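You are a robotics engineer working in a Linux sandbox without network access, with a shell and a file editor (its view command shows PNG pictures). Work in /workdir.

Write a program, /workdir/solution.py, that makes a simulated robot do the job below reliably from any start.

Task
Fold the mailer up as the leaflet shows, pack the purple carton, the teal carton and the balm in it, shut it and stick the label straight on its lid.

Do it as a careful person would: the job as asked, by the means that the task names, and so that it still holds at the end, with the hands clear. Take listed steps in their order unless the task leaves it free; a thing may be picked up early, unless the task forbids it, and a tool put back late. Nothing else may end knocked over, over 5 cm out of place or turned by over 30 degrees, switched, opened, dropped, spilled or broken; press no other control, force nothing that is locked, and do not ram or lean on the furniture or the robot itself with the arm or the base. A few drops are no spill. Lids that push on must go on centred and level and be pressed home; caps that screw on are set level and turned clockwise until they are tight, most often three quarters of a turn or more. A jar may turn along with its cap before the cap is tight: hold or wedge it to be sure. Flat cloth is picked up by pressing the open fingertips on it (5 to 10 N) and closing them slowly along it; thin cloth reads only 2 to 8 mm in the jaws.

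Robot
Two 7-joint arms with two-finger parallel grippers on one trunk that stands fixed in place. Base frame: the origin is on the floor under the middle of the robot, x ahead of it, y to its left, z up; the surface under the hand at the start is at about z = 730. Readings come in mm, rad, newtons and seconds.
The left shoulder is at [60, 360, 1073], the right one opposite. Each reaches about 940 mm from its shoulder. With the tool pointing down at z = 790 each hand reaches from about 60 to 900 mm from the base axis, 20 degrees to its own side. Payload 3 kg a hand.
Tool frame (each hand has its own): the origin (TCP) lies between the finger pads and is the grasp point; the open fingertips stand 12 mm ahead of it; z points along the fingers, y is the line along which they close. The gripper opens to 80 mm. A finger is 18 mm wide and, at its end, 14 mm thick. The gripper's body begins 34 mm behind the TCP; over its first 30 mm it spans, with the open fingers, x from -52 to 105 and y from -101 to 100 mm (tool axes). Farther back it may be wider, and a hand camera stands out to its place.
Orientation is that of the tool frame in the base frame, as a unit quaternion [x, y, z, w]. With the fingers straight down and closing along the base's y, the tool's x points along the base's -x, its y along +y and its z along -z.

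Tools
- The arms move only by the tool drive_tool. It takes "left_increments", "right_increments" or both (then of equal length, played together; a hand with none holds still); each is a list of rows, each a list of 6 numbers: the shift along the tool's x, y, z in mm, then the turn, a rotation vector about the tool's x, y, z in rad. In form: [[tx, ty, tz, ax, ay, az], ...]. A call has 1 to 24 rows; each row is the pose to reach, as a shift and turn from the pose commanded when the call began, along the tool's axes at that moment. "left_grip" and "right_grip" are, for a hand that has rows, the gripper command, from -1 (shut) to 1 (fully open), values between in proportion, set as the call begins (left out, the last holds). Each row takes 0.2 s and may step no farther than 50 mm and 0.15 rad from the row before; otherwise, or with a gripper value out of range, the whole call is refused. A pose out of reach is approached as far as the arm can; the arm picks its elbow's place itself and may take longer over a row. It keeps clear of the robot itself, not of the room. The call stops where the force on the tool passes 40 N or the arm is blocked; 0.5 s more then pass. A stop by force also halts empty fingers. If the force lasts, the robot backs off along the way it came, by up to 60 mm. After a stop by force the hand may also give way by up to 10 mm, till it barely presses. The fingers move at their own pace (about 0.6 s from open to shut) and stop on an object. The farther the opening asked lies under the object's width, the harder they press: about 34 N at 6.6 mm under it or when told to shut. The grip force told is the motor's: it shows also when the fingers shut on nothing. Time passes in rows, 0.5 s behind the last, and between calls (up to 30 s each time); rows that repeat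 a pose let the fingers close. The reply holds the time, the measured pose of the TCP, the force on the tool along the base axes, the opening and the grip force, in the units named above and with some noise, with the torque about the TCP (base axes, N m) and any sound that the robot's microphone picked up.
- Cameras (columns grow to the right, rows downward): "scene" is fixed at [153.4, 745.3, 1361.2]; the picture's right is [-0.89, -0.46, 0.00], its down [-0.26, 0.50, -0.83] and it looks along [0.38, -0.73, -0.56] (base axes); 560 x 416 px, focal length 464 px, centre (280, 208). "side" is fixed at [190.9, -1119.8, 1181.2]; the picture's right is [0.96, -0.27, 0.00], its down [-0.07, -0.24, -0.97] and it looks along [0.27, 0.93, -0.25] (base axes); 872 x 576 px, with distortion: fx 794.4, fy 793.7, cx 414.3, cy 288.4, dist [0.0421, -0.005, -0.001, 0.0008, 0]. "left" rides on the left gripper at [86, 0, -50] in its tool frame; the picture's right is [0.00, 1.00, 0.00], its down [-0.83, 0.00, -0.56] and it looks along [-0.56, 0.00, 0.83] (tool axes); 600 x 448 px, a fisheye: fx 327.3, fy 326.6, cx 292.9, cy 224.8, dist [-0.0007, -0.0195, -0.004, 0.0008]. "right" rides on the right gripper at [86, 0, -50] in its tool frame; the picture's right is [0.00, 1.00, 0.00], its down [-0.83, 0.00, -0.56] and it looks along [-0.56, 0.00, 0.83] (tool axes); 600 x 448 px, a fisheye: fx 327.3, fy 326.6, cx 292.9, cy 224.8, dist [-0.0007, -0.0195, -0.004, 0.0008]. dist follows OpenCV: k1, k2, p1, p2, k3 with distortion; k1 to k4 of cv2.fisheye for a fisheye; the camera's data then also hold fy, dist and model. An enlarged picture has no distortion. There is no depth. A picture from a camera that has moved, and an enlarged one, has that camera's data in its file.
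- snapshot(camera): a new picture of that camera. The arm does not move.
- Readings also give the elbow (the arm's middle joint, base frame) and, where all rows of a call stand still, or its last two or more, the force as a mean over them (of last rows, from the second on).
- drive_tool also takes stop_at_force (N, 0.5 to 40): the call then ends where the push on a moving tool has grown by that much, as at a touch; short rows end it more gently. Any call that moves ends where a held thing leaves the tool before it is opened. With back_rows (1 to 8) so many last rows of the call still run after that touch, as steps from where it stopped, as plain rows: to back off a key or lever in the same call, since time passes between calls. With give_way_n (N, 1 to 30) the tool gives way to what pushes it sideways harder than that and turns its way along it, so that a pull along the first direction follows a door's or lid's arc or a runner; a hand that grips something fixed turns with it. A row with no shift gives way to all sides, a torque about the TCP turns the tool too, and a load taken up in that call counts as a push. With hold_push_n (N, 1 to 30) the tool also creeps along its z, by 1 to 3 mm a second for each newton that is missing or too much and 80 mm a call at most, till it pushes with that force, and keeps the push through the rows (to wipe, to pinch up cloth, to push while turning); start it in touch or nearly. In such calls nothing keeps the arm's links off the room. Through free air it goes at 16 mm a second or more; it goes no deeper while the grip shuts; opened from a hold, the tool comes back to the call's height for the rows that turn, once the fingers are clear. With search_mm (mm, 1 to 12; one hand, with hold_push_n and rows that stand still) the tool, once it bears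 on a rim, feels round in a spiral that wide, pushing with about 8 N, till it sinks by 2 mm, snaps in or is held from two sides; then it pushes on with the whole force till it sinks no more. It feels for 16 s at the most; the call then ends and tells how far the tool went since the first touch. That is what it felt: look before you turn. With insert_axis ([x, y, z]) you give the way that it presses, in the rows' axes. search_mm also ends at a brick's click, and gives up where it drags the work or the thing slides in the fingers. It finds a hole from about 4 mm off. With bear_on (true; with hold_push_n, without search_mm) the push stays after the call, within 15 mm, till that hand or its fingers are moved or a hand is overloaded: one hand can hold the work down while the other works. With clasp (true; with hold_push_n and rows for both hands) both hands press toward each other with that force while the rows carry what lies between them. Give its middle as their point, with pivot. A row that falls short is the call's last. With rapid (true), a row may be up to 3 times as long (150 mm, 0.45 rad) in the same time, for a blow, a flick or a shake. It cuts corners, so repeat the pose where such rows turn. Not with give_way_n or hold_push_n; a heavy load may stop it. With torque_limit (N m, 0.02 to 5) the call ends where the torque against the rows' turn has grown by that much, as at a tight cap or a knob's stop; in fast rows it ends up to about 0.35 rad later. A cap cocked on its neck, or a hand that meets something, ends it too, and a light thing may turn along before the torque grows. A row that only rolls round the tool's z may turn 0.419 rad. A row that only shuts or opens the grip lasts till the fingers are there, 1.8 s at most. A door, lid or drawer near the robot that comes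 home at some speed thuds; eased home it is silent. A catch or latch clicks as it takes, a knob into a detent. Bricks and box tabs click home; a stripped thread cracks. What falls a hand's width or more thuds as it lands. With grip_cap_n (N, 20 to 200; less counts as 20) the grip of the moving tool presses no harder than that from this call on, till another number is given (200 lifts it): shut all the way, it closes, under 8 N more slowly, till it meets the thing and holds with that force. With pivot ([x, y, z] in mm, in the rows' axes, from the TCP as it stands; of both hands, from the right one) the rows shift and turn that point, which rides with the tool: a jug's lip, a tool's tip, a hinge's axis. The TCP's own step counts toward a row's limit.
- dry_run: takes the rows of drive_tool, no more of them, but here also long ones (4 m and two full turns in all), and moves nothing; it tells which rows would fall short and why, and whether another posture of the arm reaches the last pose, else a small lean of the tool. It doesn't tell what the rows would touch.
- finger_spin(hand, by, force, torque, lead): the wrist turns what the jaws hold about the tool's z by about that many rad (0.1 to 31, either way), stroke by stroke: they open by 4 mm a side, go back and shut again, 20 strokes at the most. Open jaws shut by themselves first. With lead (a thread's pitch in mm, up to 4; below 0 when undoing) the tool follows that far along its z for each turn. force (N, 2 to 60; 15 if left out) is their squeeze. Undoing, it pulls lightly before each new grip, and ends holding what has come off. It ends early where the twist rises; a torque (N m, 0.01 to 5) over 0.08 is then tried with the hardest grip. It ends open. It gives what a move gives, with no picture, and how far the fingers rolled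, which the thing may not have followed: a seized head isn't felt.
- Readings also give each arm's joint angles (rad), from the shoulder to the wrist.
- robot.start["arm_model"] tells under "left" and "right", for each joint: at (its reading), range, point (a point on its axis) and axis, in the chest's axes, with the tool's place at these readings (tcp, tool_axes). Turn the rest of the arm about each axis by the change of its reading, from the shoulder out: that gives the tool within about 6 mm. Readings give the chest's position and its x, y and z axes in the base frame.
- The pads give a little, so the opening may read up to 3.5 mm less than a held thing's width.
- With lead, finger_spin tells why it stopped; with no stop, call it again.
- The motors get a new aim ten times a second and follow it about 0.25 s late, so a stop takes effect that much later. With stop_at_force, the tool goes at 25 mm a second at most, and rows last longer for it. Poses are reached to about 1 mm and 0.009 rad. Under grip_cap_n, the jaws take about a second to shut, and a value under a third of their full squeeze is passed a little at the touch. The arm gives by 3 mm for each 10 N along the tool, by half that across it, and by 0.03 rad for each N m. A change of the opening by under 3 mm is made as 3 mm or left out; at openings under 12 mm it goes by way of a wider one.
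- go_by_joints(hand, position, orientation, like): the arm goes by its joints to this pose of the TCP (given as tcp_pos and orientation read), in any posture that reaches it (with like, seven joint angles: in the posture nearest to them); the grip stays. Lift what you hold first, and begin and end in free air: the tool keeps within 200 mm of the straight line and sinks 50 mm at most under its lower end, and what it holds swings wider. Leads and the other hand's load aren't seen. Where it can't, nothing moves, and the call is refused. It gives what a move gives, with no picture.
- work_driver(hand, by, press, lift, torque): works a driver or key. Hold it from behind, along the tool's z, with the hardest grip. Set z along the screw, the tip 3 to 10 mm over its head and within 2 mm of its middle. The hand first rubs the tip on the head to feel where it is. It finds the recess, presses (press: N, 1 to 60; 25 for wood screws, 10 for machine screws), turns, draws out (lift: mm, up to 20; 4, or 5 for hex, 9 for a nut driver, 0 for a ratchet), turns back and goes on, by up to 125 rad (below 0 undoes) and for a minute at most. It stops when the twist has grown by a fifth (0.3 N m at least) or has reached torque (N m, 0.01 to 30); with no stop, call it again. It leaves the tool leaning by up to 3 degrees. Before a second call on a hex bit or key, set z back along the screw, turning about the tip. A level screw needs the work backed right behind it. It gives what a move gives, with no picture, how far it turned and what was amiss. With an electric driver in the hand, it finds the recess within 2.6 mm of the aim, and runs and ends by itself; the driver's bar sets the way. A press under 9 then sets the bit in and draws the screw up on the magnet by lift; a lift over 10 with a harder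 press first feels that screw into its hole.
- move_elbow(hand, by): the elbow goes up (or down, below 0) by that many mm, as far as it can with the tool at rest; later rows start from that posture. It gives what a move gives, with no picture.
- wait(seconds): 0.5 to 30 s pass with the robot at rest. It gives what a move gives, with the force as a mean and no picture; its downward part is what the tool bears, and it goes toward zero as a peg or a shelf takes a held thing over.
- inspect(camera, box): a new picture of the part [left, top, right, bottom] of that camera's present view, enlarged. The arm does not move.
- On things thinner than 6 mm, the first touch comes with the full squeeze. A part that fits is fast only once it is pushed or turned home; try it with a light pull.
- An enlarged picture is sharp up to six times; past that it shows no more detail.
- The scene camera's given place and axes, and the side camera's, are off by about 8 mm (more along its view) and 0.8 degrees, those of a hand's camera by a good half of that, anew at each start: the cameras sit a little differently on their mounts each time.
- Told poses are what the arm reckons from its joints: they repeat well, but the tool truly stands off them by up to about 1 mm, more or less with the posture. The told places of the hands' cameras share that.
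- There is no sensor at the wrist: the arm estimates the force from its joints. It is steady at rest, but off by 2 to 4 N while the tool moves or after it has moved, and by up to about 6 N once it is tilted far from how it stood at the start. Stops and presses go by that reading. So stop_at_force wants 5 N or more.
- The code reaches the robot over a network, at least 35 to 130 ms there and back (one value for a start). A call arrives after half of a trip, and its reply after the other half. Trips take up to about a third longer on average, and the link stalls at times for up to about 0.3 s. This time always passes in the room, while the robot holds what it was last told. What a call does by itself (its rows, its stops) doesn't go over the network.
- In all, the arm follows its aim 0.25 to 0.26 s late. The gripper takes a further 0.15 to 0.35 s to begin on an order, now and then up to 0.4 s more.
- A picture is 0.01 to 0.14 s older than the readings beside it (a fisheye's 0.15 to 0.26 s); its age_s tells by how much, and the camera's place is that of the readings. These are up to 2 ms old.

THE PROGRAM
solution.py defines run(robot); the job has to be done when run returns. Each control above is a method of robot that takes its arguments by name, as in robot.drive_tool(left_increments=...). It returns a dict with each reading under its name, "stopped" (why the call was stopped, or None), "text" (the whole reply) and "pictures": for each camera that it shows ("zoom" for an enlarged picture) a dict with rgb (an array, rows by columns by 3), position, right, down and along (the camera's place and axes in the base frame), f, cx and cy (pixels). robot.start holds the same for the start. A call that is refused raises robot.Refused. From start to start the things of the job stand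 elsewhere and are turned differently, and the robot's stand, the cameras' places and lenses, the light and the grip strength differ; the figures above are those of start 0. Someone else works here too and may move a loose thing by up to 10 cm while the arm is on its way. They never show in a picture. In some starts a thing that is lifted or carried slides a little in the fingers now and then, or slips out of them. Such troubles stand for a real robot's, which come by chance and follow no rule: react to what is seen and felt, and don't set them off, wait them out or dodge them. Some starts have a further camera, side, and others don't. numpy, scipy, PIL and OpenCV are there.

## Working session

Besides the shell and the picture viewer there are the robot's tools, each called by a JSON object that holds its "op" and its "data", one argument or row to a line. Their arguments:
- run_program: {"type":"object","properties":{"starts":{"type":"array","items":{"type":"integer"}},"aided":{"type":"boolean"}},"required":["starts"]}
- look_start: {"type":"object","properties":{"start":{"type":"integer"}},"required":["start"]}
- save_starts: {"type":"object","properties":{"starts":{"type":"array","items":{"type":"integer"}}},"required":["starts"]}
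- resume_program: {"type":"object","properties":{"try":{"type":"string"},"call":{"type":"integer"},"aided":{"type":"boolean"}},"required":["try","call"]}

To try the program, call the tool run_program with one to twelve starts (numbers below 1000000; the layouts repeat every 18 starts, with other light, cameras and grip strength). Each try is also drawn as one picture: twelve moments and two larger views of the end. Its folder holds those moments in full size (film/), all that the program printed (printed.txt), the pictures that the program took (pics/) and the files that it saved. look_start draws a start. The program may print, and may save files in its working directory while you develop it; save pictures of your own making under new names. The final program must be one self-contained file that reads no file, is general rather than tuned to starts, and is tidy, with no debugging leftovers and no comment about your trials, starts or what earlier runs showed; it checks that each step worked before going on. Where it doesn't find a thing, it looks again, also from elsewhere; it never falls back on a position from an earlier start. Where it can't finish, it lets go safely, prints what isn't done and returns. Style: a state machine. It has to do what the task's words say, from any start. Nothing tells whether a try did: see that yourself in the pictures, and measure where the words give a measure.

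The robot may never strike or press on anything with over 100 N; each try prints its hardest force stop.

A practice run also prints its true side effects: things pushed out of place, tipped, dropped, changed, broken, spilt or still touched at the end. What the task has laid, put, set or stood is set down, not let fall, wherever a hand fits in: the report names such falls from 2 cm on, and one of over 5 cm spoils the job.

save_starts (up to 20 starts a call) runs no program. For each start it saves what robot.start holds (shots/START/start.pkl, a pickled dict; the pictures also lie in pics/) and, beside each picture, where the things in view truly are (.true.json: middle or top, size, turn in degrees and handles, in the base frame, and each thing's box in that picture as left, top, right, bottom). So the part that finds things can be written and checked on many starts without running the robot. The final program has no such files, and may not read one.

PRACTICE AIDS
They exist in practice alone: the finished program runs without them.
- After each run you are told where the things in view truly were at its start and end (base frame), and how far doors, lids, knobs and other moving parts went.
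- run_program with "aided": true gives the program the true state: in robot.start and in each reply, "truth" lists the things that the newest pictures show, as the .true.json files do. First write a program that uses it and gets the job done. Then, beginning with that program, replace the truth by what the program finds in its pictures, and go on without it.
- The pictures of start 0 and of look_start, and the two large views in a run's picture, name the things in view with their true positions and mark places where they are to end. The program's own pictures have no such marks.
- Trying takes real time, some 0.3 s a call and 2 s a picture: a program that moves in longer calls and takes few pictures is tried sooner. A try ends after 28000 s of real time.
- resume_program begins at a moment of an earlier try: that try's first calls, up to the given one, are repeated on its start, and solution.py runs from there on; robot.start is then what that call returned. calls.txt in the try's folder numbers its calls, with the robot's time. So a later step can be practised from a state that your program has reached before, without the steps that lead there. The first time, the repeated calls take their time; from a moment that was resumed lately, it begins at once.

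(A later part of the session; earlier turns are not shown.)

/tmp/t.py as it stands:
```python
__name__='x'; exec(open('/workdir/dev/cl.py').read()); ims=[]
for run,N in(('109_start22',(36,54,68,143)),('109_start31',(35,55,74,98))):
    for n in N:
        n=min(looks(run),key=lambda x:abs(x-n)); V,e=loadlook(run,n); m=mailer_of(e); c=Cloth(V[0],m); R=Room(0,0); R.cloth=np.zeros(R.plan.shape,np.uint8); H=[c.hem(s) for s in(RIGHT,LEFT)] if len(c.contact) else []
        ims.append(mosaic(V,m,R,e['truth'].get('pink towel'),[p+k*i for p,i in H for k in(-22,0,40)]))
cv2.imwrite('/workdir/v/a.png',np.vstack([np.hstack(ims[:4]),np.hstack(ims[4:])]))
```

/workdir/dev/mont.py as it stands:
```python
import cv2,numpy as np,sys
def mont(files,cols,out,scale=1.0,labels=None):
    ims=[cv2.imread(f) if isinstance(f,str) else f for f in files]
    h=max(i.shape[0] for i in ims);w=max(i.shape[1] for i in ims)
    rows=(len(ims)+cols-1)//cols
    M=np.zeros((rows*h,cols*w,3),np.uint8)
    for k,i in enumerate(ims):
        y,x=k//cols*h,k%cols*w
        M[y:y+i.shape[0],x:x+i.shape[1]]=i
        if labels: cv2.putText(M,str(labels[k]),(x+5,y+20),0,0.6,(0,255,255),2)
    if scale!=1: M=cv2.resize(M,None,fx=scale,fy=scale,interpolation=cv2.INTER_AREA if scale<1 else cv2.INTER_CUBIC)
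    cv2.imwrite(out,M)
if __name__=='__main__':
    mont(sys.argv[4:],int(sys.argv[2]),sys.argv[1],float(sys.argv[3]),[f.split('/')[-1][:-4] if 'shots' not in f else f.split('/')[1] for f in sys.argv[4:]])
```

```bash
cd /workdir && sed -n 318,555p src/g_job.py
```

```text
        def lift(a, bite=0.0):
            depth, radius = (7, 62.5 - bite) if a <= 78 else (0, np.interp(a, [78, 110], [55.5, 46]))
            place = [-HALF_DEPTH - radius * cos(a) - 1.5 * sin(a), -42, 1.5 + radius * sin(a) - 1.5 * cos(a)]
            return box @ put(downward(90, -12, -15), [0, gap / 2, 12 - depth], place)

        self.hover({LEFT: up(hold, 80), RIGHT: up(lift(start, -8), 80)}, {LEFT: 80, RIGHT: gap})
        arms.move({LEFT: up(hold, 8), RIGHT: up(lift(start, -8), 20)})
        arms.press(LEFT, hold, 8)
        self.expect({"front": 85}, sweep_of("front", 0, 100))
        arms.go(RIGHT, [lift(start, bite) for bite in (-8, 0, 3)], step=8)
        angles = [a for a in (5, 10, 15, 20, 30, 40, 50, 60, 70, 78, 90, 100, 110, 120, 130, 152) if a > start]
        arms.go(RIGHT, [lift(a, np.interp(a, [15, 45], [3, 0])) for a in angles], step=8)
        arms.wait(6)
        arms.go(RIGHT, [lift(a) for a in (137, 122, 107, 92)] + [lift(70, -6)], step=14)
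        arms.both(lambda s: up(arms.aim[s], 90))
        self.observe()
        self.require(self.angle("front") > 76, "the front wall does not stand")
        return ("make_room", "lid", "fold_wings")

    def make_room(self, part, *then):
        """Takes the mailer to where the next part of the job has room."""
        for _ in range(3):
            self.station = self.room.best_place(part)
            if self.lies_at(self.station, 9, 3):
                break
            self.slide_box(self.station)
        return then

    def lies_at(self, place, distance, angle):
        off = self.mailer.place - place
        return np.abs(off[:2]).max() < distance and abs(wrap(off[2])) < angle

    def slide_box(self, goal):
        """Slides the mailer by its front wall."""
        arms, box, pinch = self.arms, self.mailer.pose, front_pinch(RIGHT, -32, self.angle("front"), z=40)
        watch = self.lookout(LEFT, side=220 + max(0, goal[1] - box[1, 3]))
        self.hover({LEFT: watch, RIGHT: up(box @ pinch, 70)}, {RIGHT: 44}, grip_cap_n=200)
        arms.go(RIGHT, box @ pinch, step=15)
        self.pinch(RIGHT)
        arms.go(RIGHT, on_table(*goal) @ pinch, step=10, turn=0.04)
        self.mailer, self.station = self.mailer.copy(goal), goal
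        arms.let_go(RIGHT)
        self.observe()
        self.room.update(self.views, self.mailer)

    def fold_wings(self):
        """Both hands squeeze the lid's wings up by their edges, then push them over."""
        arms, box, u, length, gap = self.arms, self.mailer.pose, 198, 54, 60

        def least():
            return min(self.angle("wing", s) for s in HAND)

        def edge(s, a, bite):
            place = [u, s * (WING_HINGE + (length - bite) * cos(a) + 1.5 * sin(a)), (length - bite) * sin(a) + 0.5]
            return box @ put(downward(0, 0, s * 4), [0, s * gap / 2, 12], place)

        def push(s, a, radius, lower=12.0):
            v, z = WING_HINGE + radius * cos(a) + 1.5 * sin(a), 1.5 + radius * sin(a) - 1.5 * cos(a) - lower
            return box @ put(downward(-90 * s, 0, s * max(0, a - 90) * 0.2), [-9, 0, 12], [u, s * v, max(1, z)])

        if least() > 80:
            return ("fold_back",)
        if least() < 6:
            self.hover({s: up(edge(s, 0, -6), 60) for s in HAND}, gap)
            arms.both(lambda s: up(edge(s, 0, -6), 6))
            self.expect({("wing", s): 10 for s in HAND}, *(sweep_of(("wing", s), 0, 30) for s in HAND))
            arms.both(lambda s: [edge(s, 0, -6), edge(s, 0, 6.5)], step=4)
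            arms.both(lambda s: [edge(s, a, 6.5) for a in (8, 16, 24, 31)], step=5)
            arms.both(lambda s: [edge(s, 20, 1), edge(s, 12, -8), up(edge(s, 12, -8), 35)], step=12)
            self.observe()
            self.require(least() >= 6, "a wing does not rise")
            box = self.mailer.pose
        self.hover({s: up(push(s, 0, length + 6), 60) for s in HAND}, 0)
        arms.both(lambda s: up(push(s, 0, length + 6), 8))
        arms.both(lambda s: push(s, 0, length + 6), step=4)
        self.expect({("wing", s): 96 for s in HAND}, *(sweep_of(("wing", s), 0, 120, 12) for s in HAND))
        rising = [(a, length - bite) for a, bite in ((5, 1), (15, 2), (30, 2), (45, 1), (60, 0), (75, 0))]
        falling = [(a, 42, 0) for a in (90, 100, 110, 120, 130, 140, 150, 158, 162, 165, 167, 169)]
        arms.both(lambda s: [push(s, *p) for p in rising + falling], step=8)
        arms.wait(2)
        arms.both(lambda s: [push(s, a, 42, 0) for a in range(160, 79, -20)] + [up(push(s, 80, 42, 0), 40)], step=16)
        self.observe()
        self.require(least() > 80, "a wing does not stand")
        return ("fold_back",)

    def fold_back(self):
        """Breaks the back wall's creases with a grip close to them, then overbends them with the hands apart."""
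        if self.angle("back") < 6:
            self.carry_lid(25, 26, (8, 16, 24, 32, 40, 50, 60, 72), 2, (45, 20))
            self.require(self.angle("back") >= 6, "the back wall does not rise")
        if self.angle("back") < 58:
            self.carry_lid(-27, 52, (16, 24, 32, 40, 50, 65, 80, 100, 115, 128, 140, 150), 7, (130, 110, 90))
        self.require(self.angle("back") >= 58, "the back wall does not stand")
        return ("make_room", "sides", "fold_ears", RIGHT)

    def carry_lid(self, hold_at, grip_at, forth, seconds, back):
        """One hand holds the base down; the other carries the level lid over it by a wing, and back.

        The wing's edge bears on the hand's body, which keeps it from turning in the fingers.
        """
        arms, box = self.arms, self.mailer.pose
        start, slope = self.angle("back"), self.angle("back") + self.angle("lid")
        hold = box @ touching(downward(0, -6, 3.5), [hold_at, 11, CARD], 80)

        def wing(wall, lid_slope=0.0):
            grip = put(downward(0, 24), TIP, [LID_HINGE + grip_at, WING_HINGE, 22 - grip_at / 17])
            return box @ lid_frame(wall, lid_slope) @ grip

        self.hover({LEFT: up(wing(start, slope), 80), RIGHT: up(hold, 100)}, {LEFT: 40, RIGHT: 80})
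        arms.move({LEFT: wing(start, slope), RIGHT: up(hold, 10)}, step=15)
        self.pinch(LEFT)
        arms.press(RIGHT, hold, 9)
        self.expect({"back": 0.8 * back[-1], "lid": -back[-1], ("wing", LEFT): 90}, back_shapes())
        arms.go(LEFT, [wing(a) for a in forth if a > start], step=5)
        arms.wait(seconds)
        arms.go(LEFT, [wing(a) for a in back], step=10)
        arms.let_go(LEFT)
        arms.go(RIGHT, up(hold, 110))
        self.observe()

    def fold_ears(self, s):
        """One hand holds the far side flap down while the other twists both ears of a side in."""
        def standing_out():
            return [end for end in (FRONT, BACK) if self.angle("ear", s, end) < 72]

        if standing_out():
            arms = self.arms
            hold = self.mailer.pose @ touching(downward(90 * s, 8, s * 15), [0, -s * 195, CARD])
            self.hover({-s: up(hold, 90)}, 0)
            arms.go(-s, up(hold, 12))
            arms.press(-s, hold, 8)
            for end in standing_out():
                self.twist_ear(s, end)
            arms.go(-s, up(hold, 110))
            self.observe()
            self.require(not standing_out(), "an ear still stands out")
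        return ("fold_ears", LEFT) if s == RIGHT else ("crease_side", RIGHT)

    def twist_ear(self, s, end):
        arms, box, wall, now = self.arms, self.mailer.pose, self.angle(WALL[end]), self.angle("ear", s, end)
        yaw, lean, least = {(LEFT, BACK): (-90, 12, -15), (RIGHT, BACK): (90, 12, -15),
                            (LEFT, FRONT): (90, 0, 14), (RIGHT, FRONT): (90, 0, -4)}[s, end]
        start = max(now, least)

        def ear(turn, wall_angle=87.0):
            swing = about((0, 0, s * end), (end * HALF_DEPTH, s * EAR_HINGE, 0), turn)
            return box @ wall_frame(end, wall_angle) @ swing @ put(
                downward(yaw, 0, s * lean), TIP, [end * HALF_DEPTH, s * (EAR_HINGE + 34), 40])

        arms.go(s, arms.over(s, up(ear(start, wall + 3), 75), TABLE + 150), 60)
        arms.go(s, ear(start, wall + 3), step=15)
        self.pinch(s)
        self.expect({("ear", s, end): 81}, sweep_of(("ear", s, end), -9, 90, 15))
        arms.go(s, [ear(a) for a in np.linspace(start, 140, 9)], turn=0.13)
        arms.wait(5)
        arms.go(s, [ear(a) for a in np.linspace(140, 84, 4)])
        arms.let_go(s, 24)

    def crease_side(self, s):
        """Rolls the box over a side's crease by its front wall, so that the side flap stays lifted."""
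        if self.angle("outer", s) < 22:
            arms, box = self.arms, self.mailer.pose
            pinch = front_pinch(LEFT, -s * 45, self.angle("front") + 1, z=17)

            def rolled(a):
                return box @ up(about((-s, 0, 0), (0, s * HALF_WIDTH, CARD / 2), a) @ pinch, -2 * min(1, a / 20))

            self.stand_by(RIGHT)
            if s == LEFT:
                arms.swing(LEFT, self.lookout(LEFT), roll=-1.05)
            self.hover({LEFT: up(rolled(0), 90)}, 40)
            arms.go(LEFT, up(rolled(0), 12), step=20)
            arms.go(LEFT, rolled(0), step=6)
            self.pinch(LEFT)
            self.expect({("outer", s): 39}, sweep_of(("outer", s), 0, 60))
            arms.go(LEFT, [rolled(a) for a in range(8, 81, 8)], step=14)
            arms.wait(6)
            arms.go(LEFT, [rolled(a) for a in range(72, -1, -8)], step=22)
            arms.let_go(LEFT, rise=65)
            self.observe()
            self.require(self.angle("outer", s) >= 22, "a side flap stays flat")
        return ("crease_side", LEFT) if s == RIGHT else ("make_room", "sides", "roll_side", RIGHT)

    def roll_side(self, s):
        """Stands a side wall up, rolls its inner half over the ears and presses its tabs home."""
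        if self.angle("outer", s) < 22:
            return ("crease_side", s)
        if not self.locked(s):
            arms, box, helper = self.arms, self.mailer.pose, -s
            back, slope = self.angle("back"), self.angle("back") + self.angle("lid")

            def finger(outer, fold, distance, gap, lean, with_back):
                v, z = side_point(outer, fold, distance)
                return box @ put(downward(0, 0, s * lean), [0, -s * (gap / 2 + FINGER * with_back), 12], [0, s * v, z])

            def wing(a):
                pinch = put(downward(0, 22), TIP, [LID_HINGE + 54, helper * WING_HINGE, 22])
                return box @ lid_frame(a, slope + a - back) @ pinch

            hold = box @ front_pinch(helper, helper * 66, 89, 8, 38)
            start = finger(min(30, self.angle("outer", s) - 6), 0, 64, 0, 0, 1)
            self.hover({helper: up(hold, 70), s: up(start, 80)}, {helper: 44, s: 0}, grip_cap_n=200)
            arms.move({helper: hold, s: start}, step=15)
            self.pinch(helper)
            arms.go(helper, up(hold, -2))
            squared = {"back": 88, "front": 88, ("ear", s, FRONT): 90, ("ear", s, BACK): 90}
            self.expect(side_shapes(s)[-1] | squared, side_shapes(s))
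            rising = ((39, 0, 50, 0, 0), (55, 2, 50, 0, 4), (70, 6, 51, 0, 8), (85, 12, 52, 0, 12))
            arms.go(s, [finger(*p, 1) for p in rising], step=8)
            arms.go(s, [finger(87, fold, 52, 64, 15, 1) for fold in (30, 45, 60)], 64, step=6)
            if back < 83:
                arms.let_go(helper, rise=75)
                arms.go(helper, up(wing(back), 70), 40)
                arms.go(helper, wing(back), step=15)
                self.pinch(helper)
                arms.go(helper, wing(91), step=8)
            arms.go(s, [finger(outer, fold, 39, 64, 15, 0) for outer, fold in ((87, 78), (87, 92), (88, 105))], step=5)
            for fold, distance, gap, lean in ((120, 40, 50, 12), (135, 41, 41, 9), (150, 41, 33, 6), (165, 40, 23, 2)):
                arms.go(s, [finger(89, fold, distance, gap, lean, 0)] * 2, gap, step=6)
                if fold == 135 and back >= 83:
                    self.step_aside(helper)
            self.seat(s, held=back < 83)
            self.observe()
            self.require(self.locked(s), "a side wall is not locked")
        return ("roll_side", LEFT) if s == RIGHT else ("make_room", "shutting", "pick", 0)

    def locked(self, s):
        return self.angle("outer", s) > 82 and self.angle("top", s) + self.angle("inner", s) > 160

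    def step_aside(self, s, width=30):
        self.arms.grip(s, width)
        clear, axes = drawn_back(self.arms.aim[s], 42), self.mailer.pose[:3, :3]
        self.arms.go(s, [frame(axes @ shift) @ clear for shift in ((0, 0, 0), (0, s * 60, 15), (0, s * 170, 110))])

    def seat(self, s, held):
        """Squeezes a rolled wall flat and pushes it down till its tabs click into their slots."""
        arms, box = self.arms, self.mailer.pose
```

```bash
cd /workdir && sed -n 560,580p runs/125_start237/calls.txt | cut -c1-200; cat dev/tail.py; cat dev/sim.py | head -120
```

```text
560 906.0 s drive_tool
561 909.2 s go_by_joints
562 913.8 s drive_tool
563 914.8 s wait
564 914.9 s snapshot
565 916.3 s drive_tool
566 917.7 s drive_tool
567 918.7 s wait
568 918.8 s snapshot
569 918.9 s snapshot
570 921.2 s drive_tool
571 923.5 s go_by_joints
572 924.8 s go_by_joints
573 925.9 s wait
574 925.9 s snapshot
575 926.0 s snapshot
576 929.4 s drive_tool
577 930.4 s drive_tool
578 930.5 s snapshot
579 930.5 s snapshot
580 931.3 s drive_tool


# ================= practice harness
import pickle,time,inspect,traceback
np.set_printoptions(suppress=True,linewidth=220,formatter={'float_kind':lambda x:'%.1f'%x})
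_T0=time.time()
def print(*a): open('log.txt','a').write(' '.join(str(x) for x in a)+'\n')
def detail(*a): open('moves.txt','a').write(' '.join(str(x) for x in a)+'\n')
TN={'front':'front wall','back':'back wall','lid':'lid','tuck':'tuck flap'}; SH={'front':'F','back':'B','lid':'L','tuck':'T'}
for _s in HAND:
    for _e in WALL: TN['ear',_s,_e]=f'{HAND[_s]} {WALL[_e]} ear'; SH['ear',_s,_e]=HAND[_s][0]+WALL[_e][0]+'e'
    for _k,_n in(('wing','lid wing'),('outer','outer wall'),('top','wall top'),('inner','inner wall')): TN[_k,_s]=f'{HAND[_s]} {_n}'; SH[_k,_s]=HAND[_s][0]+_k[0]
KNOWN=['t','chest position','chest axes']+[h+x for h in HAND.values() for x in ('_tcp_pos','_orientation','_ft_force','_wrist_torque','_gripper_width','_gripper_force','_joint angles','_elbow'," joints allow a turn about the tool's z of")]
class Spy:
    def __init__(s,r,n): s.r=r; s.start=r.start; s.Refused=r.Refused; s.n=n; s.tr={}; s.when={}; s.t=r.start['t']; s.job=None; s.pics=[]
    def __getattr__(s,k):
        def f(**a):
            r=getattr(s.r,k)(**a); s.n+=1; s.t=r.get('t',s.t)
            if k in('snapshot','inspect'):
                for t in r.get('truth',[]): s.tr[t['name']]=t; s.when[t['name']]=s.n
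            elif k=='dry_run': detail(s.n,'%.0f'%s.t,'dry',r['text'][:120])
            elif s.job:
                fr=[x for x in inspect.stack(0) if x.lineno>JOB0 and x.lineno<JOB1 and x.function not in('hover','<lambda>','pinch','step','run')]
                I=inv(s.job.mailer.pose) if s.job.mailer else np.eye(4); o=''
                for h in HAND:
                    if HAND[h]+'_increments' in a or a.get('hand')==HAND[h]:
                        P=frame(r[HAND[h]+'_tcp_pos'],Rotation.from_quat(r[HAND[h]+'_orientation']).as_matrix())
                        o+=f" {HAND[h][0].upper()}{np.round(moved(I@P,TIP)).astype(int)} F{np.round(I[:3,:3]@r[HAND[h]+'_ft_force']).astype(int)} w{r[HAND[h]+'_gripper_width']:.1f}"; q=r[HAND[h]+'_joint angles']
                        if max(abs(q[0]),abs(q[2]))>1.9 or k=='go_by_joints': o+=f' q{[round(x,2) for x in q]}'
                txt=[l[:160] for l in r['text'].split('\n') if l.split(':')[0] not in KNOWN and 'stops so far' not in l and 'ruth' not in l and 'mean force' not in l and l.strip()]
                detail(s.n,'%.0f'%s.t,fr[0].function if fr else '',fr[0].lineno-JOB0 if fr else 0,re.sub(r'\s+',' ',o).replace('[ ','['),*txt)
                if txt and k!='wait' and(r['stopped'] or 'heard' in r['text'] or 'reach' in r['text'] or 'leant' in r['text']): print('   !',s.n,fr[0].function if fr else '',fr[0].lineno-JOB0 if fr else 0,*txt)
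            return r
        return f
class Dev(Job):
    KEEP=('mounts','unsure')
    def save(s,state):
        d=dict(state=state,n=s.robot.n,mounts=s.mounts,unsure=s.unsure,aim=s.arms.aim,arms=(s.arms.aimed_width,s.arms.carrying),goods=[{k:v for k,v in g.__dict__.items() if k!='likeness'} for g in s.goods],mailer=s.mailer and (s.mailer.place,s.mailer.angles),room=s.room and {k:v for k,v in s.room.__dict__.items() if k!='plan'},last={k:v for k,v in s.arms.last.items() if k not in('pictures','truth')},
               extra={k:v for k,v in s.__dict__.items() if k not in('robot','arms','mounts','unsure','mailer','room','goods','views','in_hand')})
        pickle.dump(d,open(f'state_{s.robot.n}.pkl','wb'))
    def load(s,d):
        s.mounts=d['mounts']; s.unsure=d['unsure']; s.arms.aim=d['aim']; s.arms.last=d['last']; s.__dict__.update(d.get('extra',{}))
        if 'arms' in d:
            s.arms.aimed_width,s.arms.carrying=d['arms']
            for g,x in zip(s.goods,d['goods']): g.__dict__.update(x)
        if d['mailer']: s.mailer=Mailer(*d['mailer'][0],d['mailer'][1])
        if d['room']: s.room=Room(0,0); s.room.__dict__.update(d['room'])
    def shot(s):
        for c in('scene','side'):
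            try: s.robot.snapshot(camera=c)
            except s.robot.Refused: pass
    def step(s,state):
        if STOP and state[:len(STOP)]==STOP: return None
        s.save(state); print(f'[{s.robot.n} {s.robot.t:.0f}s/{time.time()-_T0:.0f}]',*state)
        try: return Job.step(s,state)
        except Trouble: s.shot(); print('   shot',s.robot.n); raise
    def pictures(s,sides=(LEFT,RIGHT)):
        V=Job.pictures(s,sides); n=s.robot.n
        pickle.dump(dict(sides=sides,hands={k:(s.arms.pose(k),s.arms.width(k)) for k in HAND},mounts=s.mounts,unsure=s.unsure,mailer=s.mailer and (s.mailer.place,s.mailer.angles),truth={k:v for k,v in s.robot.tr.items() if s.robot.when[k]>n-len(sides)}),open(f'look_{n}.pkl','wb'))
        return V
    def report(s,tag,fit):
        tr=s.robot.tr; m=fit.mailer; o=f'   {tag} {s.robot.n} {m.place} s{fit.share:.2f} d{fit.doubt:.1f}'
        if 'mailer' in tr:
            t=tr['mailer']; e=m.place-[*t['centre'][:2],t['yaw']+90]; e[2]=wrap(e[2]); o+=f' err{e}'+(f" TILT{t['tilt']}" if t.get('tilt') else '')
        for k,a in m.angles.items():
            n='mailer '+TN[k]; t=tr[n]['now'] if n in tr and s.robot.when[n]>s.robot.n-2 else None
            if (abs(a)>3 or abs(t or 0)>3) and (k in s.fresh or t is not None and abs(a-t)>7): o+=f' {SH[k]}={a:.0f}'+(f'/{t:.0f}' if t is not None else '')
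        print(re.sub(r'(?<=\S) +',' ',o).replace('[ ','['))
    def locate(s,views):
        s.fresh={k for c in s.unsure for k in c[0]}; fit=Job.locate(s,views); s.report('see',fit); return fit
    def survey(s):
        r=Job.survey(s); tr=s.robot.tr
        print('   edge %.1f'%s.room.edge,'label',s.room.label,'blank',s.mailer.place,tr.get('mailer',{}).get('centre'),tr.get('mailer',{}).get('yaw',0)+90,s.mounts[1],s.mounts[-1]); return r
    def packed(s,g):
        r=Job.packed(s,g); t=s.robot.tr.get(g.name)
        print('   packed',g.name,r,t and (moved(inv(s.mailer.pose),t['centre']),t['yaw'],t['tilt'])); return r
    def grasp(s,g):
        t=s.robot.tr.get(g.name)
        if t: detail('   grasp',g.name,g.top,g.place-[*t['centre'][:2],t['yaw']],t['centre'])
        return Job.grasp(g)
    def stuck_label(s):
        p,ok=Job.stuck_label(s); print('   stuck',ok,moved(inv(s.mailer.pose),[*p[:2],0])[:2],'%.1f'%wrap(p[2]-s.mailer.place[2])); return p,ok
    def tt(s,tag,*names,cam='scene'):
        s.robot.snapshot(camera=cam); tr=s.robot.tr; t=tr['mailer']
        print('  ',tag,s.robot.n,moved(inv(s.mailer.pose),t['centre']),'yaw',t['yaw']+90,'tilt',t['tilt'],*[f"{SH[k]}={tr.get('mailer '+TN[k],{}).get('now')}" for k in names],*[(s.mailer.pose[:3,:3].T@s.arms.force(h)).astype(int) for h in HAND],s.arms.last['left_gripper_force'])
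def run(robot):
    d=pickle.load(open(RESUME,'rb')) if RESUME else None
    spy=Spy(robot,d['n'] if d else 0); job=Dev(spy); spy.job=job
    try:
        if d: job.load(d)
        job.run(STATE or (d['state'] if d else ('survey',)))
    except Exception: print(traceback.format_exc())
    job.save(None); job.shot(); t=spy.tr.get('label')
    if t and job.mailer and t['centre'][2]<802: print('   label',moved(inv(job.mailer.pose),t['centre']),'turn',wrap(t['yaw']+90-job.mailer.place[2]),t.get('tilt'),t.get('foot_top_z'))
    tw=[[v['centre'] for v in t if 'towel' in v['name']] for t in(robot.start.get('truth',[]),spy.tr.values())]; print('   towel',*tw)
    print(f'END [{spy.n} {spy.t:.0f}s/{time.time()-_T0:.0f}]')
def _lc(s):
    c=Job.see_cloth(s); print('   cloth',s.robot.n,len(c.contact),c.middle,s.robot.tr.get('pink towel',{}).get('centre')); return c
Dev.see_cloth=_lc
_fr=fit_rectangle
def fit_rectangle(*a,**k):
    r=_fr(*a,**k); detail('   rect',r[0],'%.2f'%r[1]); return r
_si=Good.share_in
def _share(s,*a): r=_si(s,*a); detail('   share',s.name,'%.2f'%r); return r
Good.share_in=_share
"offline run of the state machine: kinematics and clearances only"
exec(open('/workdir/dev/t.py').read())
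from arm import Arm,gap
import collections
_c=open('/workdir/dev/clear.py').read(); exec(_c[_c.index('def _boxes'):_c.index('def card_gaps')])
PL=pickle.load(open('/workdir/data/places.pkl','rb'))
SL=14
class FR:
    class Refused(Exception): pass
class FArms(Arms):
    def __init__(s):
        s.A={1:Arm('left'),-1:Arm('right')}; s.aim={k:a.fk(a.q) for k,a in s.A.items()}; s.w={1:80,-1:80}; s.aimed_width={1:80,-1:80}; s.carrying=set(); s.n=0; s.log=[]; s.t=0; s.trace=[]; s.stats=[]
        s.last={'text':'click','stopped':None}
    def pose(s,k): return s.aim[k]
    def width(s,k): return s.held if s.w[k]==0 else s.w[k]
    held=3
    def reaches(s,*a): return s.job.slant>=SL
    def force(s,k): return np.zeros(3)
    def wait(s,t): s.t+=t
    usual_roll=ROLLS[0]
    def roll(s,k): return s.A[k].q[2]
    def swing(s,k,P,roll=ROLLS[0]):
        b=-k*math.atan2(*(P[:2,3]-SHOULDER[k])[::-1]); A=s.A[k]; A.q=np.array([b-roll,0,roll,2.3,0,.9,b+k*math.radians(twist(P))]); A.ik(P,25,j3=roll); s.aim[k]=P
    def drive(s,rows,widths,options):
        import inspect
        line=[f for f in inspect.stack(0) if f.filename.endswith('g_job.py') and f.function not in('hover','<lambda>')][0]
        s.w.update({k:v for k,v in widths.items() if v is not None and k in rows[0]}); s.t+=0.2*len(rows)+0.6; s.n+=1
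        g=hg=(999,); jm=(9,); err=(0,); done=dict(s.aim); ez=(9999,); tw=(0,)
        for i,row in enumerate(rows):
            s.aim.update(row)
            if i<len(rows)-1 and all(apart(done[k],row[k])[0]<25 and apart(done[k],row[k])[1]<.2 for k in row): continue
            done=dict(s.aim)
            for k in row:
                err=max(err,(round(s.A[k].ik(row[k],7)),HAND[k][0])); m,j=s.A[k].margin(); jm=min(jm,(round(float(m),2),HAND[k][0]+str(j)))
                A=s.A[k]; ez=min(ez,(round(moved(A.frames(A.q)[3],A.p[3])[2]),HAND[k][0])); tw=max(tw,(round(float(abs(A.q[[0,2]]).max()),1),HAND[k][0]))
                s.trace.append((s.state,line.lineno,k,row[k],s.w[k],s.job.mailer.copy() if s.job.mailer else None))
            d,kk=gap(s.A[1],s.A[-1]); g=min(g,(round(d),kk))
            if d<90: d,kk=hands_gap(s.aim[1],s.w[1],s.aim[-1],s.w[-1]); hg=min(hg,(round(d),kk))
        bad=[x for x,c in((('arm',g),g[0]<24),(('hand',hg),hg[0]<1),(('jm',jm),jm[0]<.03),(('err',err),err[0]>2),(('elbow',ez),ez[0]<1170),(('tw',tw),tw[0]>1.9)) if c]
        s.stats.append((g,jm,ez,tw,err,line.lineno))
        if bad: s.log.append((s.state,line.lineno,bad))
class FJob(Job):
    def __init__(s,n,p2=None):
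        place,room,s.tr=PL[n]; s.arms=FArms(); s.arms.job=s; s.mailer=Mailer(*place); s.unsure=[]; s.views=[]; s.goods=make_goods()
        R=s.room=Room(0,0); R.__dict__.update(room); R.update=lambda *a:None; s.places=[]
        for g in s.goods:
            def find(*a,g=g,**k): t=s.tr[g.name]; g.place=np.array([*t['centre'][:2],t['yaw']]); g.top=736+g.size[2]; return True
            g.find=find; g.shows=lambda *a:True
        global find_label,fit_rectangle; fit_rectangle=lambda *a,**k:(0,0); find_label=lambda *a:R.label
    def pictures(s,*a): return [None]
    def observe(s): s.withdraw(); s.unsure=[]; s.arms.t+=1
    def confirm(s): s.arms.t+=1
    def packed(s,g): return True
    def stuck_label(s): return s.mailer.place+(0,-19,0),True
    def step(s,state):
        s.arms.state=state; s.arms.held=26 if state[0] in('pick','lay_in') else 3
        r=Job.step(s,state)
        if state[0] in('slide_to_edge','make_room'): s.places.append(tuple(int(x) for x in s.mailer.place[:2]))
        return r
    def recover(s,n): raise SystemExit('trouble')
def play(n,p2=None,show=True):
    j=FJob(n,p2); j.run(('slide_to_edge',))
    if show:
        print(f'== {n} {j.places} t={j.arms.t:.0f} calls={j.arms.n}')
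        seen={}
        for st,l,b in j.arms.log: seen.setdefault((st,l),b)
        for (st,l),b in seen.items(): print('  ',*st,l,*[f'{k}{v}'.replace(' ','').replace("'",'') for k,v in b])
    return j
if __name__=='__main__':
    for n in sys.argv[1:]: play(int(n))
```

```bash
cd /workdir && cat dev/shots.py; python dev/shots.py 125_start237:568,569,593,592 c2 k1
```

```text
"shots.py run:call,call ... : montage of pictures by call number"
exec(open('/workdir/dev/t.py').read())
ims=[];L=[];cols=3;k=1
for spec in sys.argv[1:]:
    if spec[0]=='c': cols=int(spec[1:]); continue
    if spec[0]=='k': k=float(spec[1:]); continue
    run,ns=spec.split(':'); P=picmap(run)
    for n in ns.split(','):
        if int(n) not in P: continue
        im=cv2.imread(P[int(n)])
        if 'side' in P[int(n)]: im=im[20:468,130:730]
        ims.append(im); L.append(f'{run[4:]} {n}')
mont(ims,cols,'v/a.png',k,L)
```

View /workdir/v/a.png

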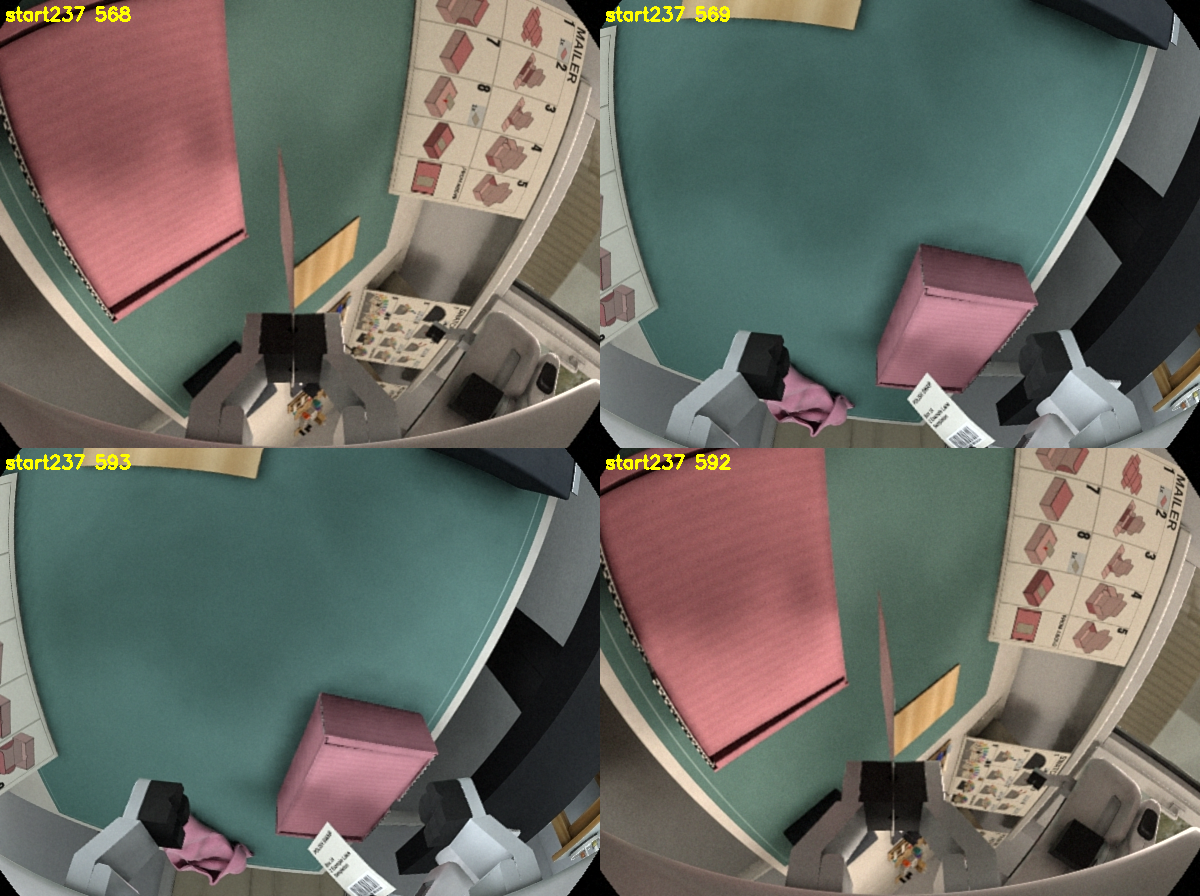

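```bash
cd /workdir && grep -n "see \|lay_label\|take_label" runs/125_start237/log.txt | tail -30 | cut -c1-200; for r in runs/122_* runs/125_*; do echo $r $(grep -c "confirm" $r/moves.txt) $(grep "confirm" $r/moves.txt | cut -d' ' -f1 | tr '\n' ' '); done
```

```text
71:[548 879s/1585] take_label
72:[564 915s/1629] lay_label
73:   see 575 [453.8 121.5 -0.5] s0.92 d0.4 err[-1.2 -0.5 -0.5]
74:   ! 577 lay_label 809 left hand out of reach, approached as far as the arm can: row 2 (row 2: joint 6 at its end (1 is at the shoulder); short by 26.0 mm and 0.0 rad)
76:lay_label: a pose is out of reach
77:   see 588 [453.8 121.5 -0.4] s0.95 d0.5 err[-1.2 -0.5 -0.4]
78:[588 940s/1679] lay_label
79:   see 600 [453.9 121.5 -0.5] s0.93 d0.4 err[-1.1 -0.5 -0.5]
80:   ! 602 lay_label 809 left hand out of reach, approached as far as the arm can: row 2 (row 2: joint 6 at its end (1 is at the shoulder); short by 26.0 mm and 0.0 rad)
82:lay_label: a pose is out of reach
83:   see 611 [453.7 121.5 -0.5] s0.92 d0.4 err[-1.3 -0.5 -0.5]
84:[611 964s/1730] lay_label
85:   see 622 [453.8 121.6 -0.4] s0.93 d0.4 err[-1.2 -0.4 -0.4]
86:   ! 624 lay_label 809 left hand out of reach, approached as far as the arm can: row 2 (row 2: joint 6 at its end (1 is at the shoulder); short by 26.0 mm and 0.0 rad)
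88:lay_label: a pose is out of reach
89:   see 633 [453.7 121.6 -0.5] s0.92 d0.5 err[-1.3 -0.4 -0.5] rt=90/81
90:[633 987s/1779] lay_label
91:   see 644 [453.9 121.3 -0.4] s0.95 d0.4 err[-1.1 -0.7 -0.4] rt=91/81
92:   ! 646 lay_label 809 left hand out of reach, approached as far as the arm can: row 2 (row 2: joint 6 at its end (1 is at the shoulder); short by 26.0 mm and 0.0 rad)
94:lay_label: a pose is out of reach
95:   see 657 [453.7 121.9 -0.4] s0.93 d0.5 err[-1.3 -0.1 -0.4] rt=91/81
96:[657 1014s/1841] lay_label
97:   see 668 [453.9 121.5 -0.5] s0.92 d0.4 err[-1.1 -0.5 -0.5] rt=91/81
98:   ! 670 lay_label 809 left hand out of reach, approached as far as the arm can: row 2 (row 2: joint 6 at its end (1 is at the shoulder); short by 26.0 mm and 0.0 rad)
100:lay_label: a pose is out of reach
101:   see 681 [453.7 121.6 -0.4] s0.94 d0.4 err[-1.3 -0.4 -0.4] rt=91/81
102:[681 1041s/1916] lay_label
103:   see 692 [454.0 121.5 -0.4] s0.94 d0.4 err[-1.0 -0.5 -0.4] rt=91/81
104:   ! 694 lay_label 809 left hand out of reach, approached as far as the arm can: row 2 (row 2: joint 6 at its end (1 is at the shoulder); short by 26.0 mm and 0.0 rad)
106:lay_label: a pose is out of reach
runs/122_start216 1 229
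runs/122_start217 1 255
runs/122_start218 1 226
runs/122_start220 1 484
runs/122_start221 3 254 372 398
runs/122_start223 4 216 323 348 373
runs/122_start224 1 233
runs/122_start228 1 227
runs/122_start230 0
runs/122_start231 2 256 364
runs/122_start232 0
runs/122_start233 1 243
runs/125_start10 1 257
runs/125_start217 3 255 367 395
runs/125_start232 1 229
runs/125_start237 13 137 168 413 441 470 492 521 576 601 623 645 669 693
runs/125_start240 3 232 341 368
runs/125_start243 3 264 372 399
runs/125_start244 1 249
runs/125_start247 2 393 501
```

```bash
cd /workdir && cat dev/t.py; cat dev/arm.py; for r in runs/125_start237 runs/125_start217 runs/122_start223 runs/122_start220; do grep -A1 "confirm" $r/moves.txt | grep -v "confirm\|^--" | cut -d' ' -f1-4 | tr '\n' ';'; echo; done
```

```text
import glob,pickle,sys,time
sys.path.insert(0,'/workdir/dev')
for _f in sorted(glob.glob('/workdir/src/*.py')): exec(compile(open(_f).read(),_f,'exec'))
from mont import mont
np.set_printoptions(suppress=True,linewidth=200,precision=1)
def survey(s,which=range(8)):
    D=pickle.load(open(f'/workdir/data/s{s}.pkl','rb')); mounts={1:np.zeros(6),-1:np.zeros(6)}
    V=[]; gains={}
    for i in which:
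        d=D[i]; side=1 if d['hand']=='left' else -1; o=D[i^1]
        V.append(View(d['pic'],side,{side:(d['pose'],80),-side:(o['pose'],80)},mounts,gains))
    tr={}
    for d in D: tr.update(d['truth'])
    return V,tr
def draw(view,mailer=None,k=1):
    im=np.clip(view.rgb[:,:,::-1],0,255).astype(np.uint8).copy()
    im[view.clear<.5]//=2
    im[(view.clear<.5),0]+=40
    im=cv2.resize(im,None,fx=k,fy=k,interpolation=cv2.INTER_CUBIC)
    if mailer:
        names,points,normals,offset,found=rim_matches(view,mailer,2)
        for p,f in zip(view.project(points),found):
            cv2.circle(im,tuple(int(x) for x in (p+.5)*k),1,(0,255,0) if f else (255,0,0),-1)
    return im
import json,os
from PIL import Image
def rdir(run): return f'/workdir/keep/{run}' if os.path.isdir(f'/workdir/keep/{run}') else f'/workdir/runs/{run}'
def picfiles(run):
    return sorted(glob.glob(f'{rdir(run)}/pics/*.png'),key=lambda f:int(os.path.basename(f).split('_')[0]))
def looks(run): return sorted(int(f.split('_')[-1][:-4]) for f in glob.glob(f'{rdir(run)}/look_*.pkl'))
def picmap(run):
    calls=[int(l.split()[0]) for l in open(f'{rdir(run)}/calls.txt') if 'snapshot' in l or 'inspect' in l]
    F=[f for f in picfiles(run) if not os.path.basename(f).startswith('000')]
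    off=int(os.environ.get('OFF',0)); return dict(zip([c-off for c in calls[::-1]],F[::-1]))
GAINS={}
def loadlook(run,n,mounts=None):
    if run not in GAINS: GAINS[run]={}; loadlook(run,looks(run)[0])
    d=pickle.load(open(f'{rdir(run)}/look_{n}.pkl','rb')); V=[]; P=picmap(run)
    for i,s in enumerate(d['sides']):
        f=P[n-len(d['sides'])+1+i]; j=json.load(open(f[:-3]+'json')); j['rgb']=np.array(Image.open(f).convert('RGB'))
        V.append(View(j,s,d['hands'],mounts or d['mounts'],GAINS[run])); V[-1].file=f
    return V,d
def mailer_of(d): return Mailer(*d['mailer'][0],d['mailer'][1])

def startviews(s):
    D=pickle.load(open(f'/workdir/shots/{s}/start.pkl','rb')); mounts={1:np.zeros(6),-1:np.zeros(6)}; gains={}
    hands={k:(frame(D[h+'_tcp_pos'],Rotation.from_quat(D[h+'_orientation']).as_matrix()),80) for k,h in HAND.items()}; tr={}
    for f in glob.glob(f'/workdir/shots/{s}/pics/*.true.json'):
        j=json.load(open(f)); tr.update({t['name']:t for t in (j if isinstance(j,list) else j['things'])})
    return [View(D['pictures'][h],k,hands,mounts,gains) for k,h in HAND.items()],tr,gains

def topdown(view,pose,u0,u1,v0,v1,k=2,z=3,outline=True):
    "picture of the plane z in a frame: right = -v, up = +u"
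    U,Vv=np.meshgrid(np.arange(u1,u0,-1/k),np.arange(v1,v0,-1/k),indexing='ij')
    px=view.project(moved(pose,np.dstack([U,Vv,np.full(U.shape,z)])))
    im=np.clip(read(view.rgb,px)*(0.4+0.6*read(view.clear,px))[...,None],0,255).astype(np.uint8)[:,:,::-1].copy()
    if outline:
        for p in PANELS.values():
            cv2.polylines(im,[np.array([((v1-v)*k,(u1-u)*k) for u,v in p.outline]).astype(np.int32)],True,(255,255,0),1)
    return im
"offline arm model: FK, incremental IK, sphere clearances"
import pickle,numpy as np
from scipy.spatial.transform import Rotation as Rot
_d=pickle.load(open('/workdir/shots/0/start.pkl','rb')); AM=_d['arm_model']; CH=np.array([0,0,1073.])
class Arm:
    def __init__(s,h):
        m=AM[h]; s.q0=np.array(m['at']); s.p=np.array(m['point'])+CH; s.a=np.array(m['axis']); s.a/=np.linalg.norm(s.a,axis=1)[:,None]
        s.rng=np.array(m['range']); s.T0=np.eye(4); s.T0[:3,3]=np.array(m['tcp'])+CH; s.T0[:3,:3]=Rot.from_matrix(np.array(m['tool_axes']).T).as_matrix()
        sg=1 if h=="left" else -1; W=s.p[4]; a5,a6,a7=sg*s.a[4],s.a[5],sg*s.a[6]; J=s.p[6]+a7*107; E=s.p[3]; a4=s.a[3]
        S=[(5,W-a6*k,55) for k in(40,72)]+[(5,W-a6*92+a5*k,35) for k in(60,120)]+[(5,W+a5*k,60) for k in(180,240,300)]
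        S+=[(6,W,52),(6,(W+J)/2,48)]+[(6,J+a7*k,44) for k in(36,0,-40)]+[(7,J+a7*k,44) for k in(-70,-90)]
        S+=[(4,E+a4*k,62) for k in(-50,50)]
        s.nh=len(S); S+=[(7,(s.T0@np.array([0,y,-66,1]))[:3],36) for y in(-68,-25,25,68)]
        s.S=S; s.q=s.q0.copy(); s.rest=np.array([0,-0.15,0,2.3,0,1.0,0])
    def frames(s,q):
        F=[np.eye(4)]
        for i in range(7):
            R=Rot.from_rotvec(s.a[i]*(q[i]-s.q0[i])).as_matrix(); G=np.eye(4); G[:3,:3]=R; G[:3,3]=s.p[i]-R@s.p[i]; F.append(F[-1]@G)
        return F
    def fk(s,q): return s.frames(q)[7]@s.T0
    def spheres(s,q=None):
        F=s.frames(s.q if q is None else q)
        return np.array([F[l][:3,:3]@p+F[l][:3,3] for l,p,r in s.S]),np.array([r for l,p,r in s.S],float)
    def ik(s,P,it=12,k=0.0):
        q=s.q.copy()
        for n in range(it):
            F=s.frames(q); X=F[7]@s.T0
            e=np.r_[(P[:3,3]-X[:3,3])/1000,Rot.from_matrix(P[:3,:3]@X[:3,:3].T).as_rotvec()]
            Jm=np.zeros((6,7))
            for i in range(7):
                a=F[i][:3,:3]@s.a[i]; p=F[i][:3,:3]@s.p[i]+F[i][:3,3]; Jm[:3,i]=np.cross(a,X[:3,3]-p)/1000; Jm[3:,i]=a
            Ji=Jm.T@np.linalg.inv(Jm@Jm.T+1e-5*np.eye(6))
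            w=np.array([1,1,1,1,1,1,.0])
            dq=Ji@e+(k if n<it-3 else 0)*(np.eye(7)-Ji@Jm)@(w*(s.rest-q))
            q=np.clip(q+dq*min(1,0.3/max(abs(dq).max(),1e-9)),s.rng[:,0],s.rng[:,1])
        s.q=q; X=s.fk(q)
        return np.linalg.norm(X[:3,3]-P[:3,3])+200*Rot.from_matrix(P[:3,:3]@X[:3,:3].T).magnitude()
    def margin(s):
        m=np.minimum(s.q-s.rng[:,0],s.rng[:,1]-s.q); return m.min(),int(m.argmin())+1
def gap(A,B,qa=None,qb=None):
    pa,ra=A.spheres(qa); pb,rb=B.spheres(qb)
    D=np.linalg.norm(pa[:,None]-pb,axis=2)-ra[:,None]-rb; D[A.nh:,B.nh:]=999; i,j=map(int,np.unravel_index(D.argmin(),D.shape))
    return D.min(),(A.S[i][0]+(i>=A.nh),B.S[j][0]+(j>=B.nh))
if __name__=='__main__':
    import json; np.set_printoptions(precision=2,suppress=True,linewidth=200)
    L,R=Arm('left'),Arm('right')
    for o in json.load(open('/workdir/runs/032_start0/joints.json')):
        e=np.linalg.norm(L.fk(o['L'])[:3,3]-np.array(o['PL'])[:3,3])
        for _ in range(4): L.ik(np.array(o['PL'])); R.ik(np.array(o['PR']))
        print(o['tag'],'%.1f'%e,gap(L,R,o['L'],o['R']),'ik',gap(L,R),L.q-o['L'],R.q-o['R'])
import cv2
def _frames(s,q):
    F=[np.eye(4)]
    for i in range(7):
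        R=cv2.Rodrigues(s.a[i]*(q[i]-s.q0[i]))[0]; G=np.eye(4); G[:3,:3]=R; G[:3,3]=s.p[i]-R@s.p[i]; F.append(F[-1]@G)
    return np.array(F)
def _ik(s,P,it=12,k=0,j3=None):
    q=s.q.copy()
    for n in range(it):
        F=s.frames(q); X=F[7]@s.T0
        e=np.r_[(P[:3,3]-X[:3,3])/1000,cv2.Rodrigues(P[:3,:3]@X[:3,:3].T)[0].ravel()]
        if j3 is None and abs(e).max()<2e-4: break
        a=np.einsum('nij,nj->ni',F[:7,:3,:3],s.a); p=np.einsum('nij,nj->ni',F[:7,:3,:3],s.p)+F[:7,:3,3]
        Jm=np.vstack([np.cross(a,X[:3,3]-p).T/1000,a.T]); Ji=Jm.T@np.linalg.inv(Jm@Jm.T+1e-5*np.eye(6)); dq=Ji@e
        if j3 is not None and n<it-3: N=np.eye(7)-Ji@Jm; dq+=N[:,2]*(j3-q[2])/max(N[2,2],.1)*.7
        q=np.clip(q+dq*min(1,0.3/max(abs(dq).max(),1e-9)),s.rng[:,0],s.rng[:,1])
    s.q=q
    return np.linalg.norm(e[:3])*1000+200*np.linalg.norm(e[3:])
Arm.frames=_frames; Arm.ik=_ik
138 182 fold_wings 383;169 232 carry_lid 428;414 663 lay_in 631;442 703 lay_in 631;471 745 lay_in 631;493 776 hold_box 651;522 828 hold_box 651;577 930 lay_label 809;602 958 lay_label 809;624 980 lay_label 809;646 1003 lay_label 809;670 1030 lay_label 809;694 1058 lay_label 809;
256 429 crease_side 490;368 612 lay_in 631;396 652 lay_in 631;
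217 388 crease_side 477;324 573 lay_in 617;349 611 lay_in 617;374 648 lay_in 617;
485 736 crease_side 477;
```

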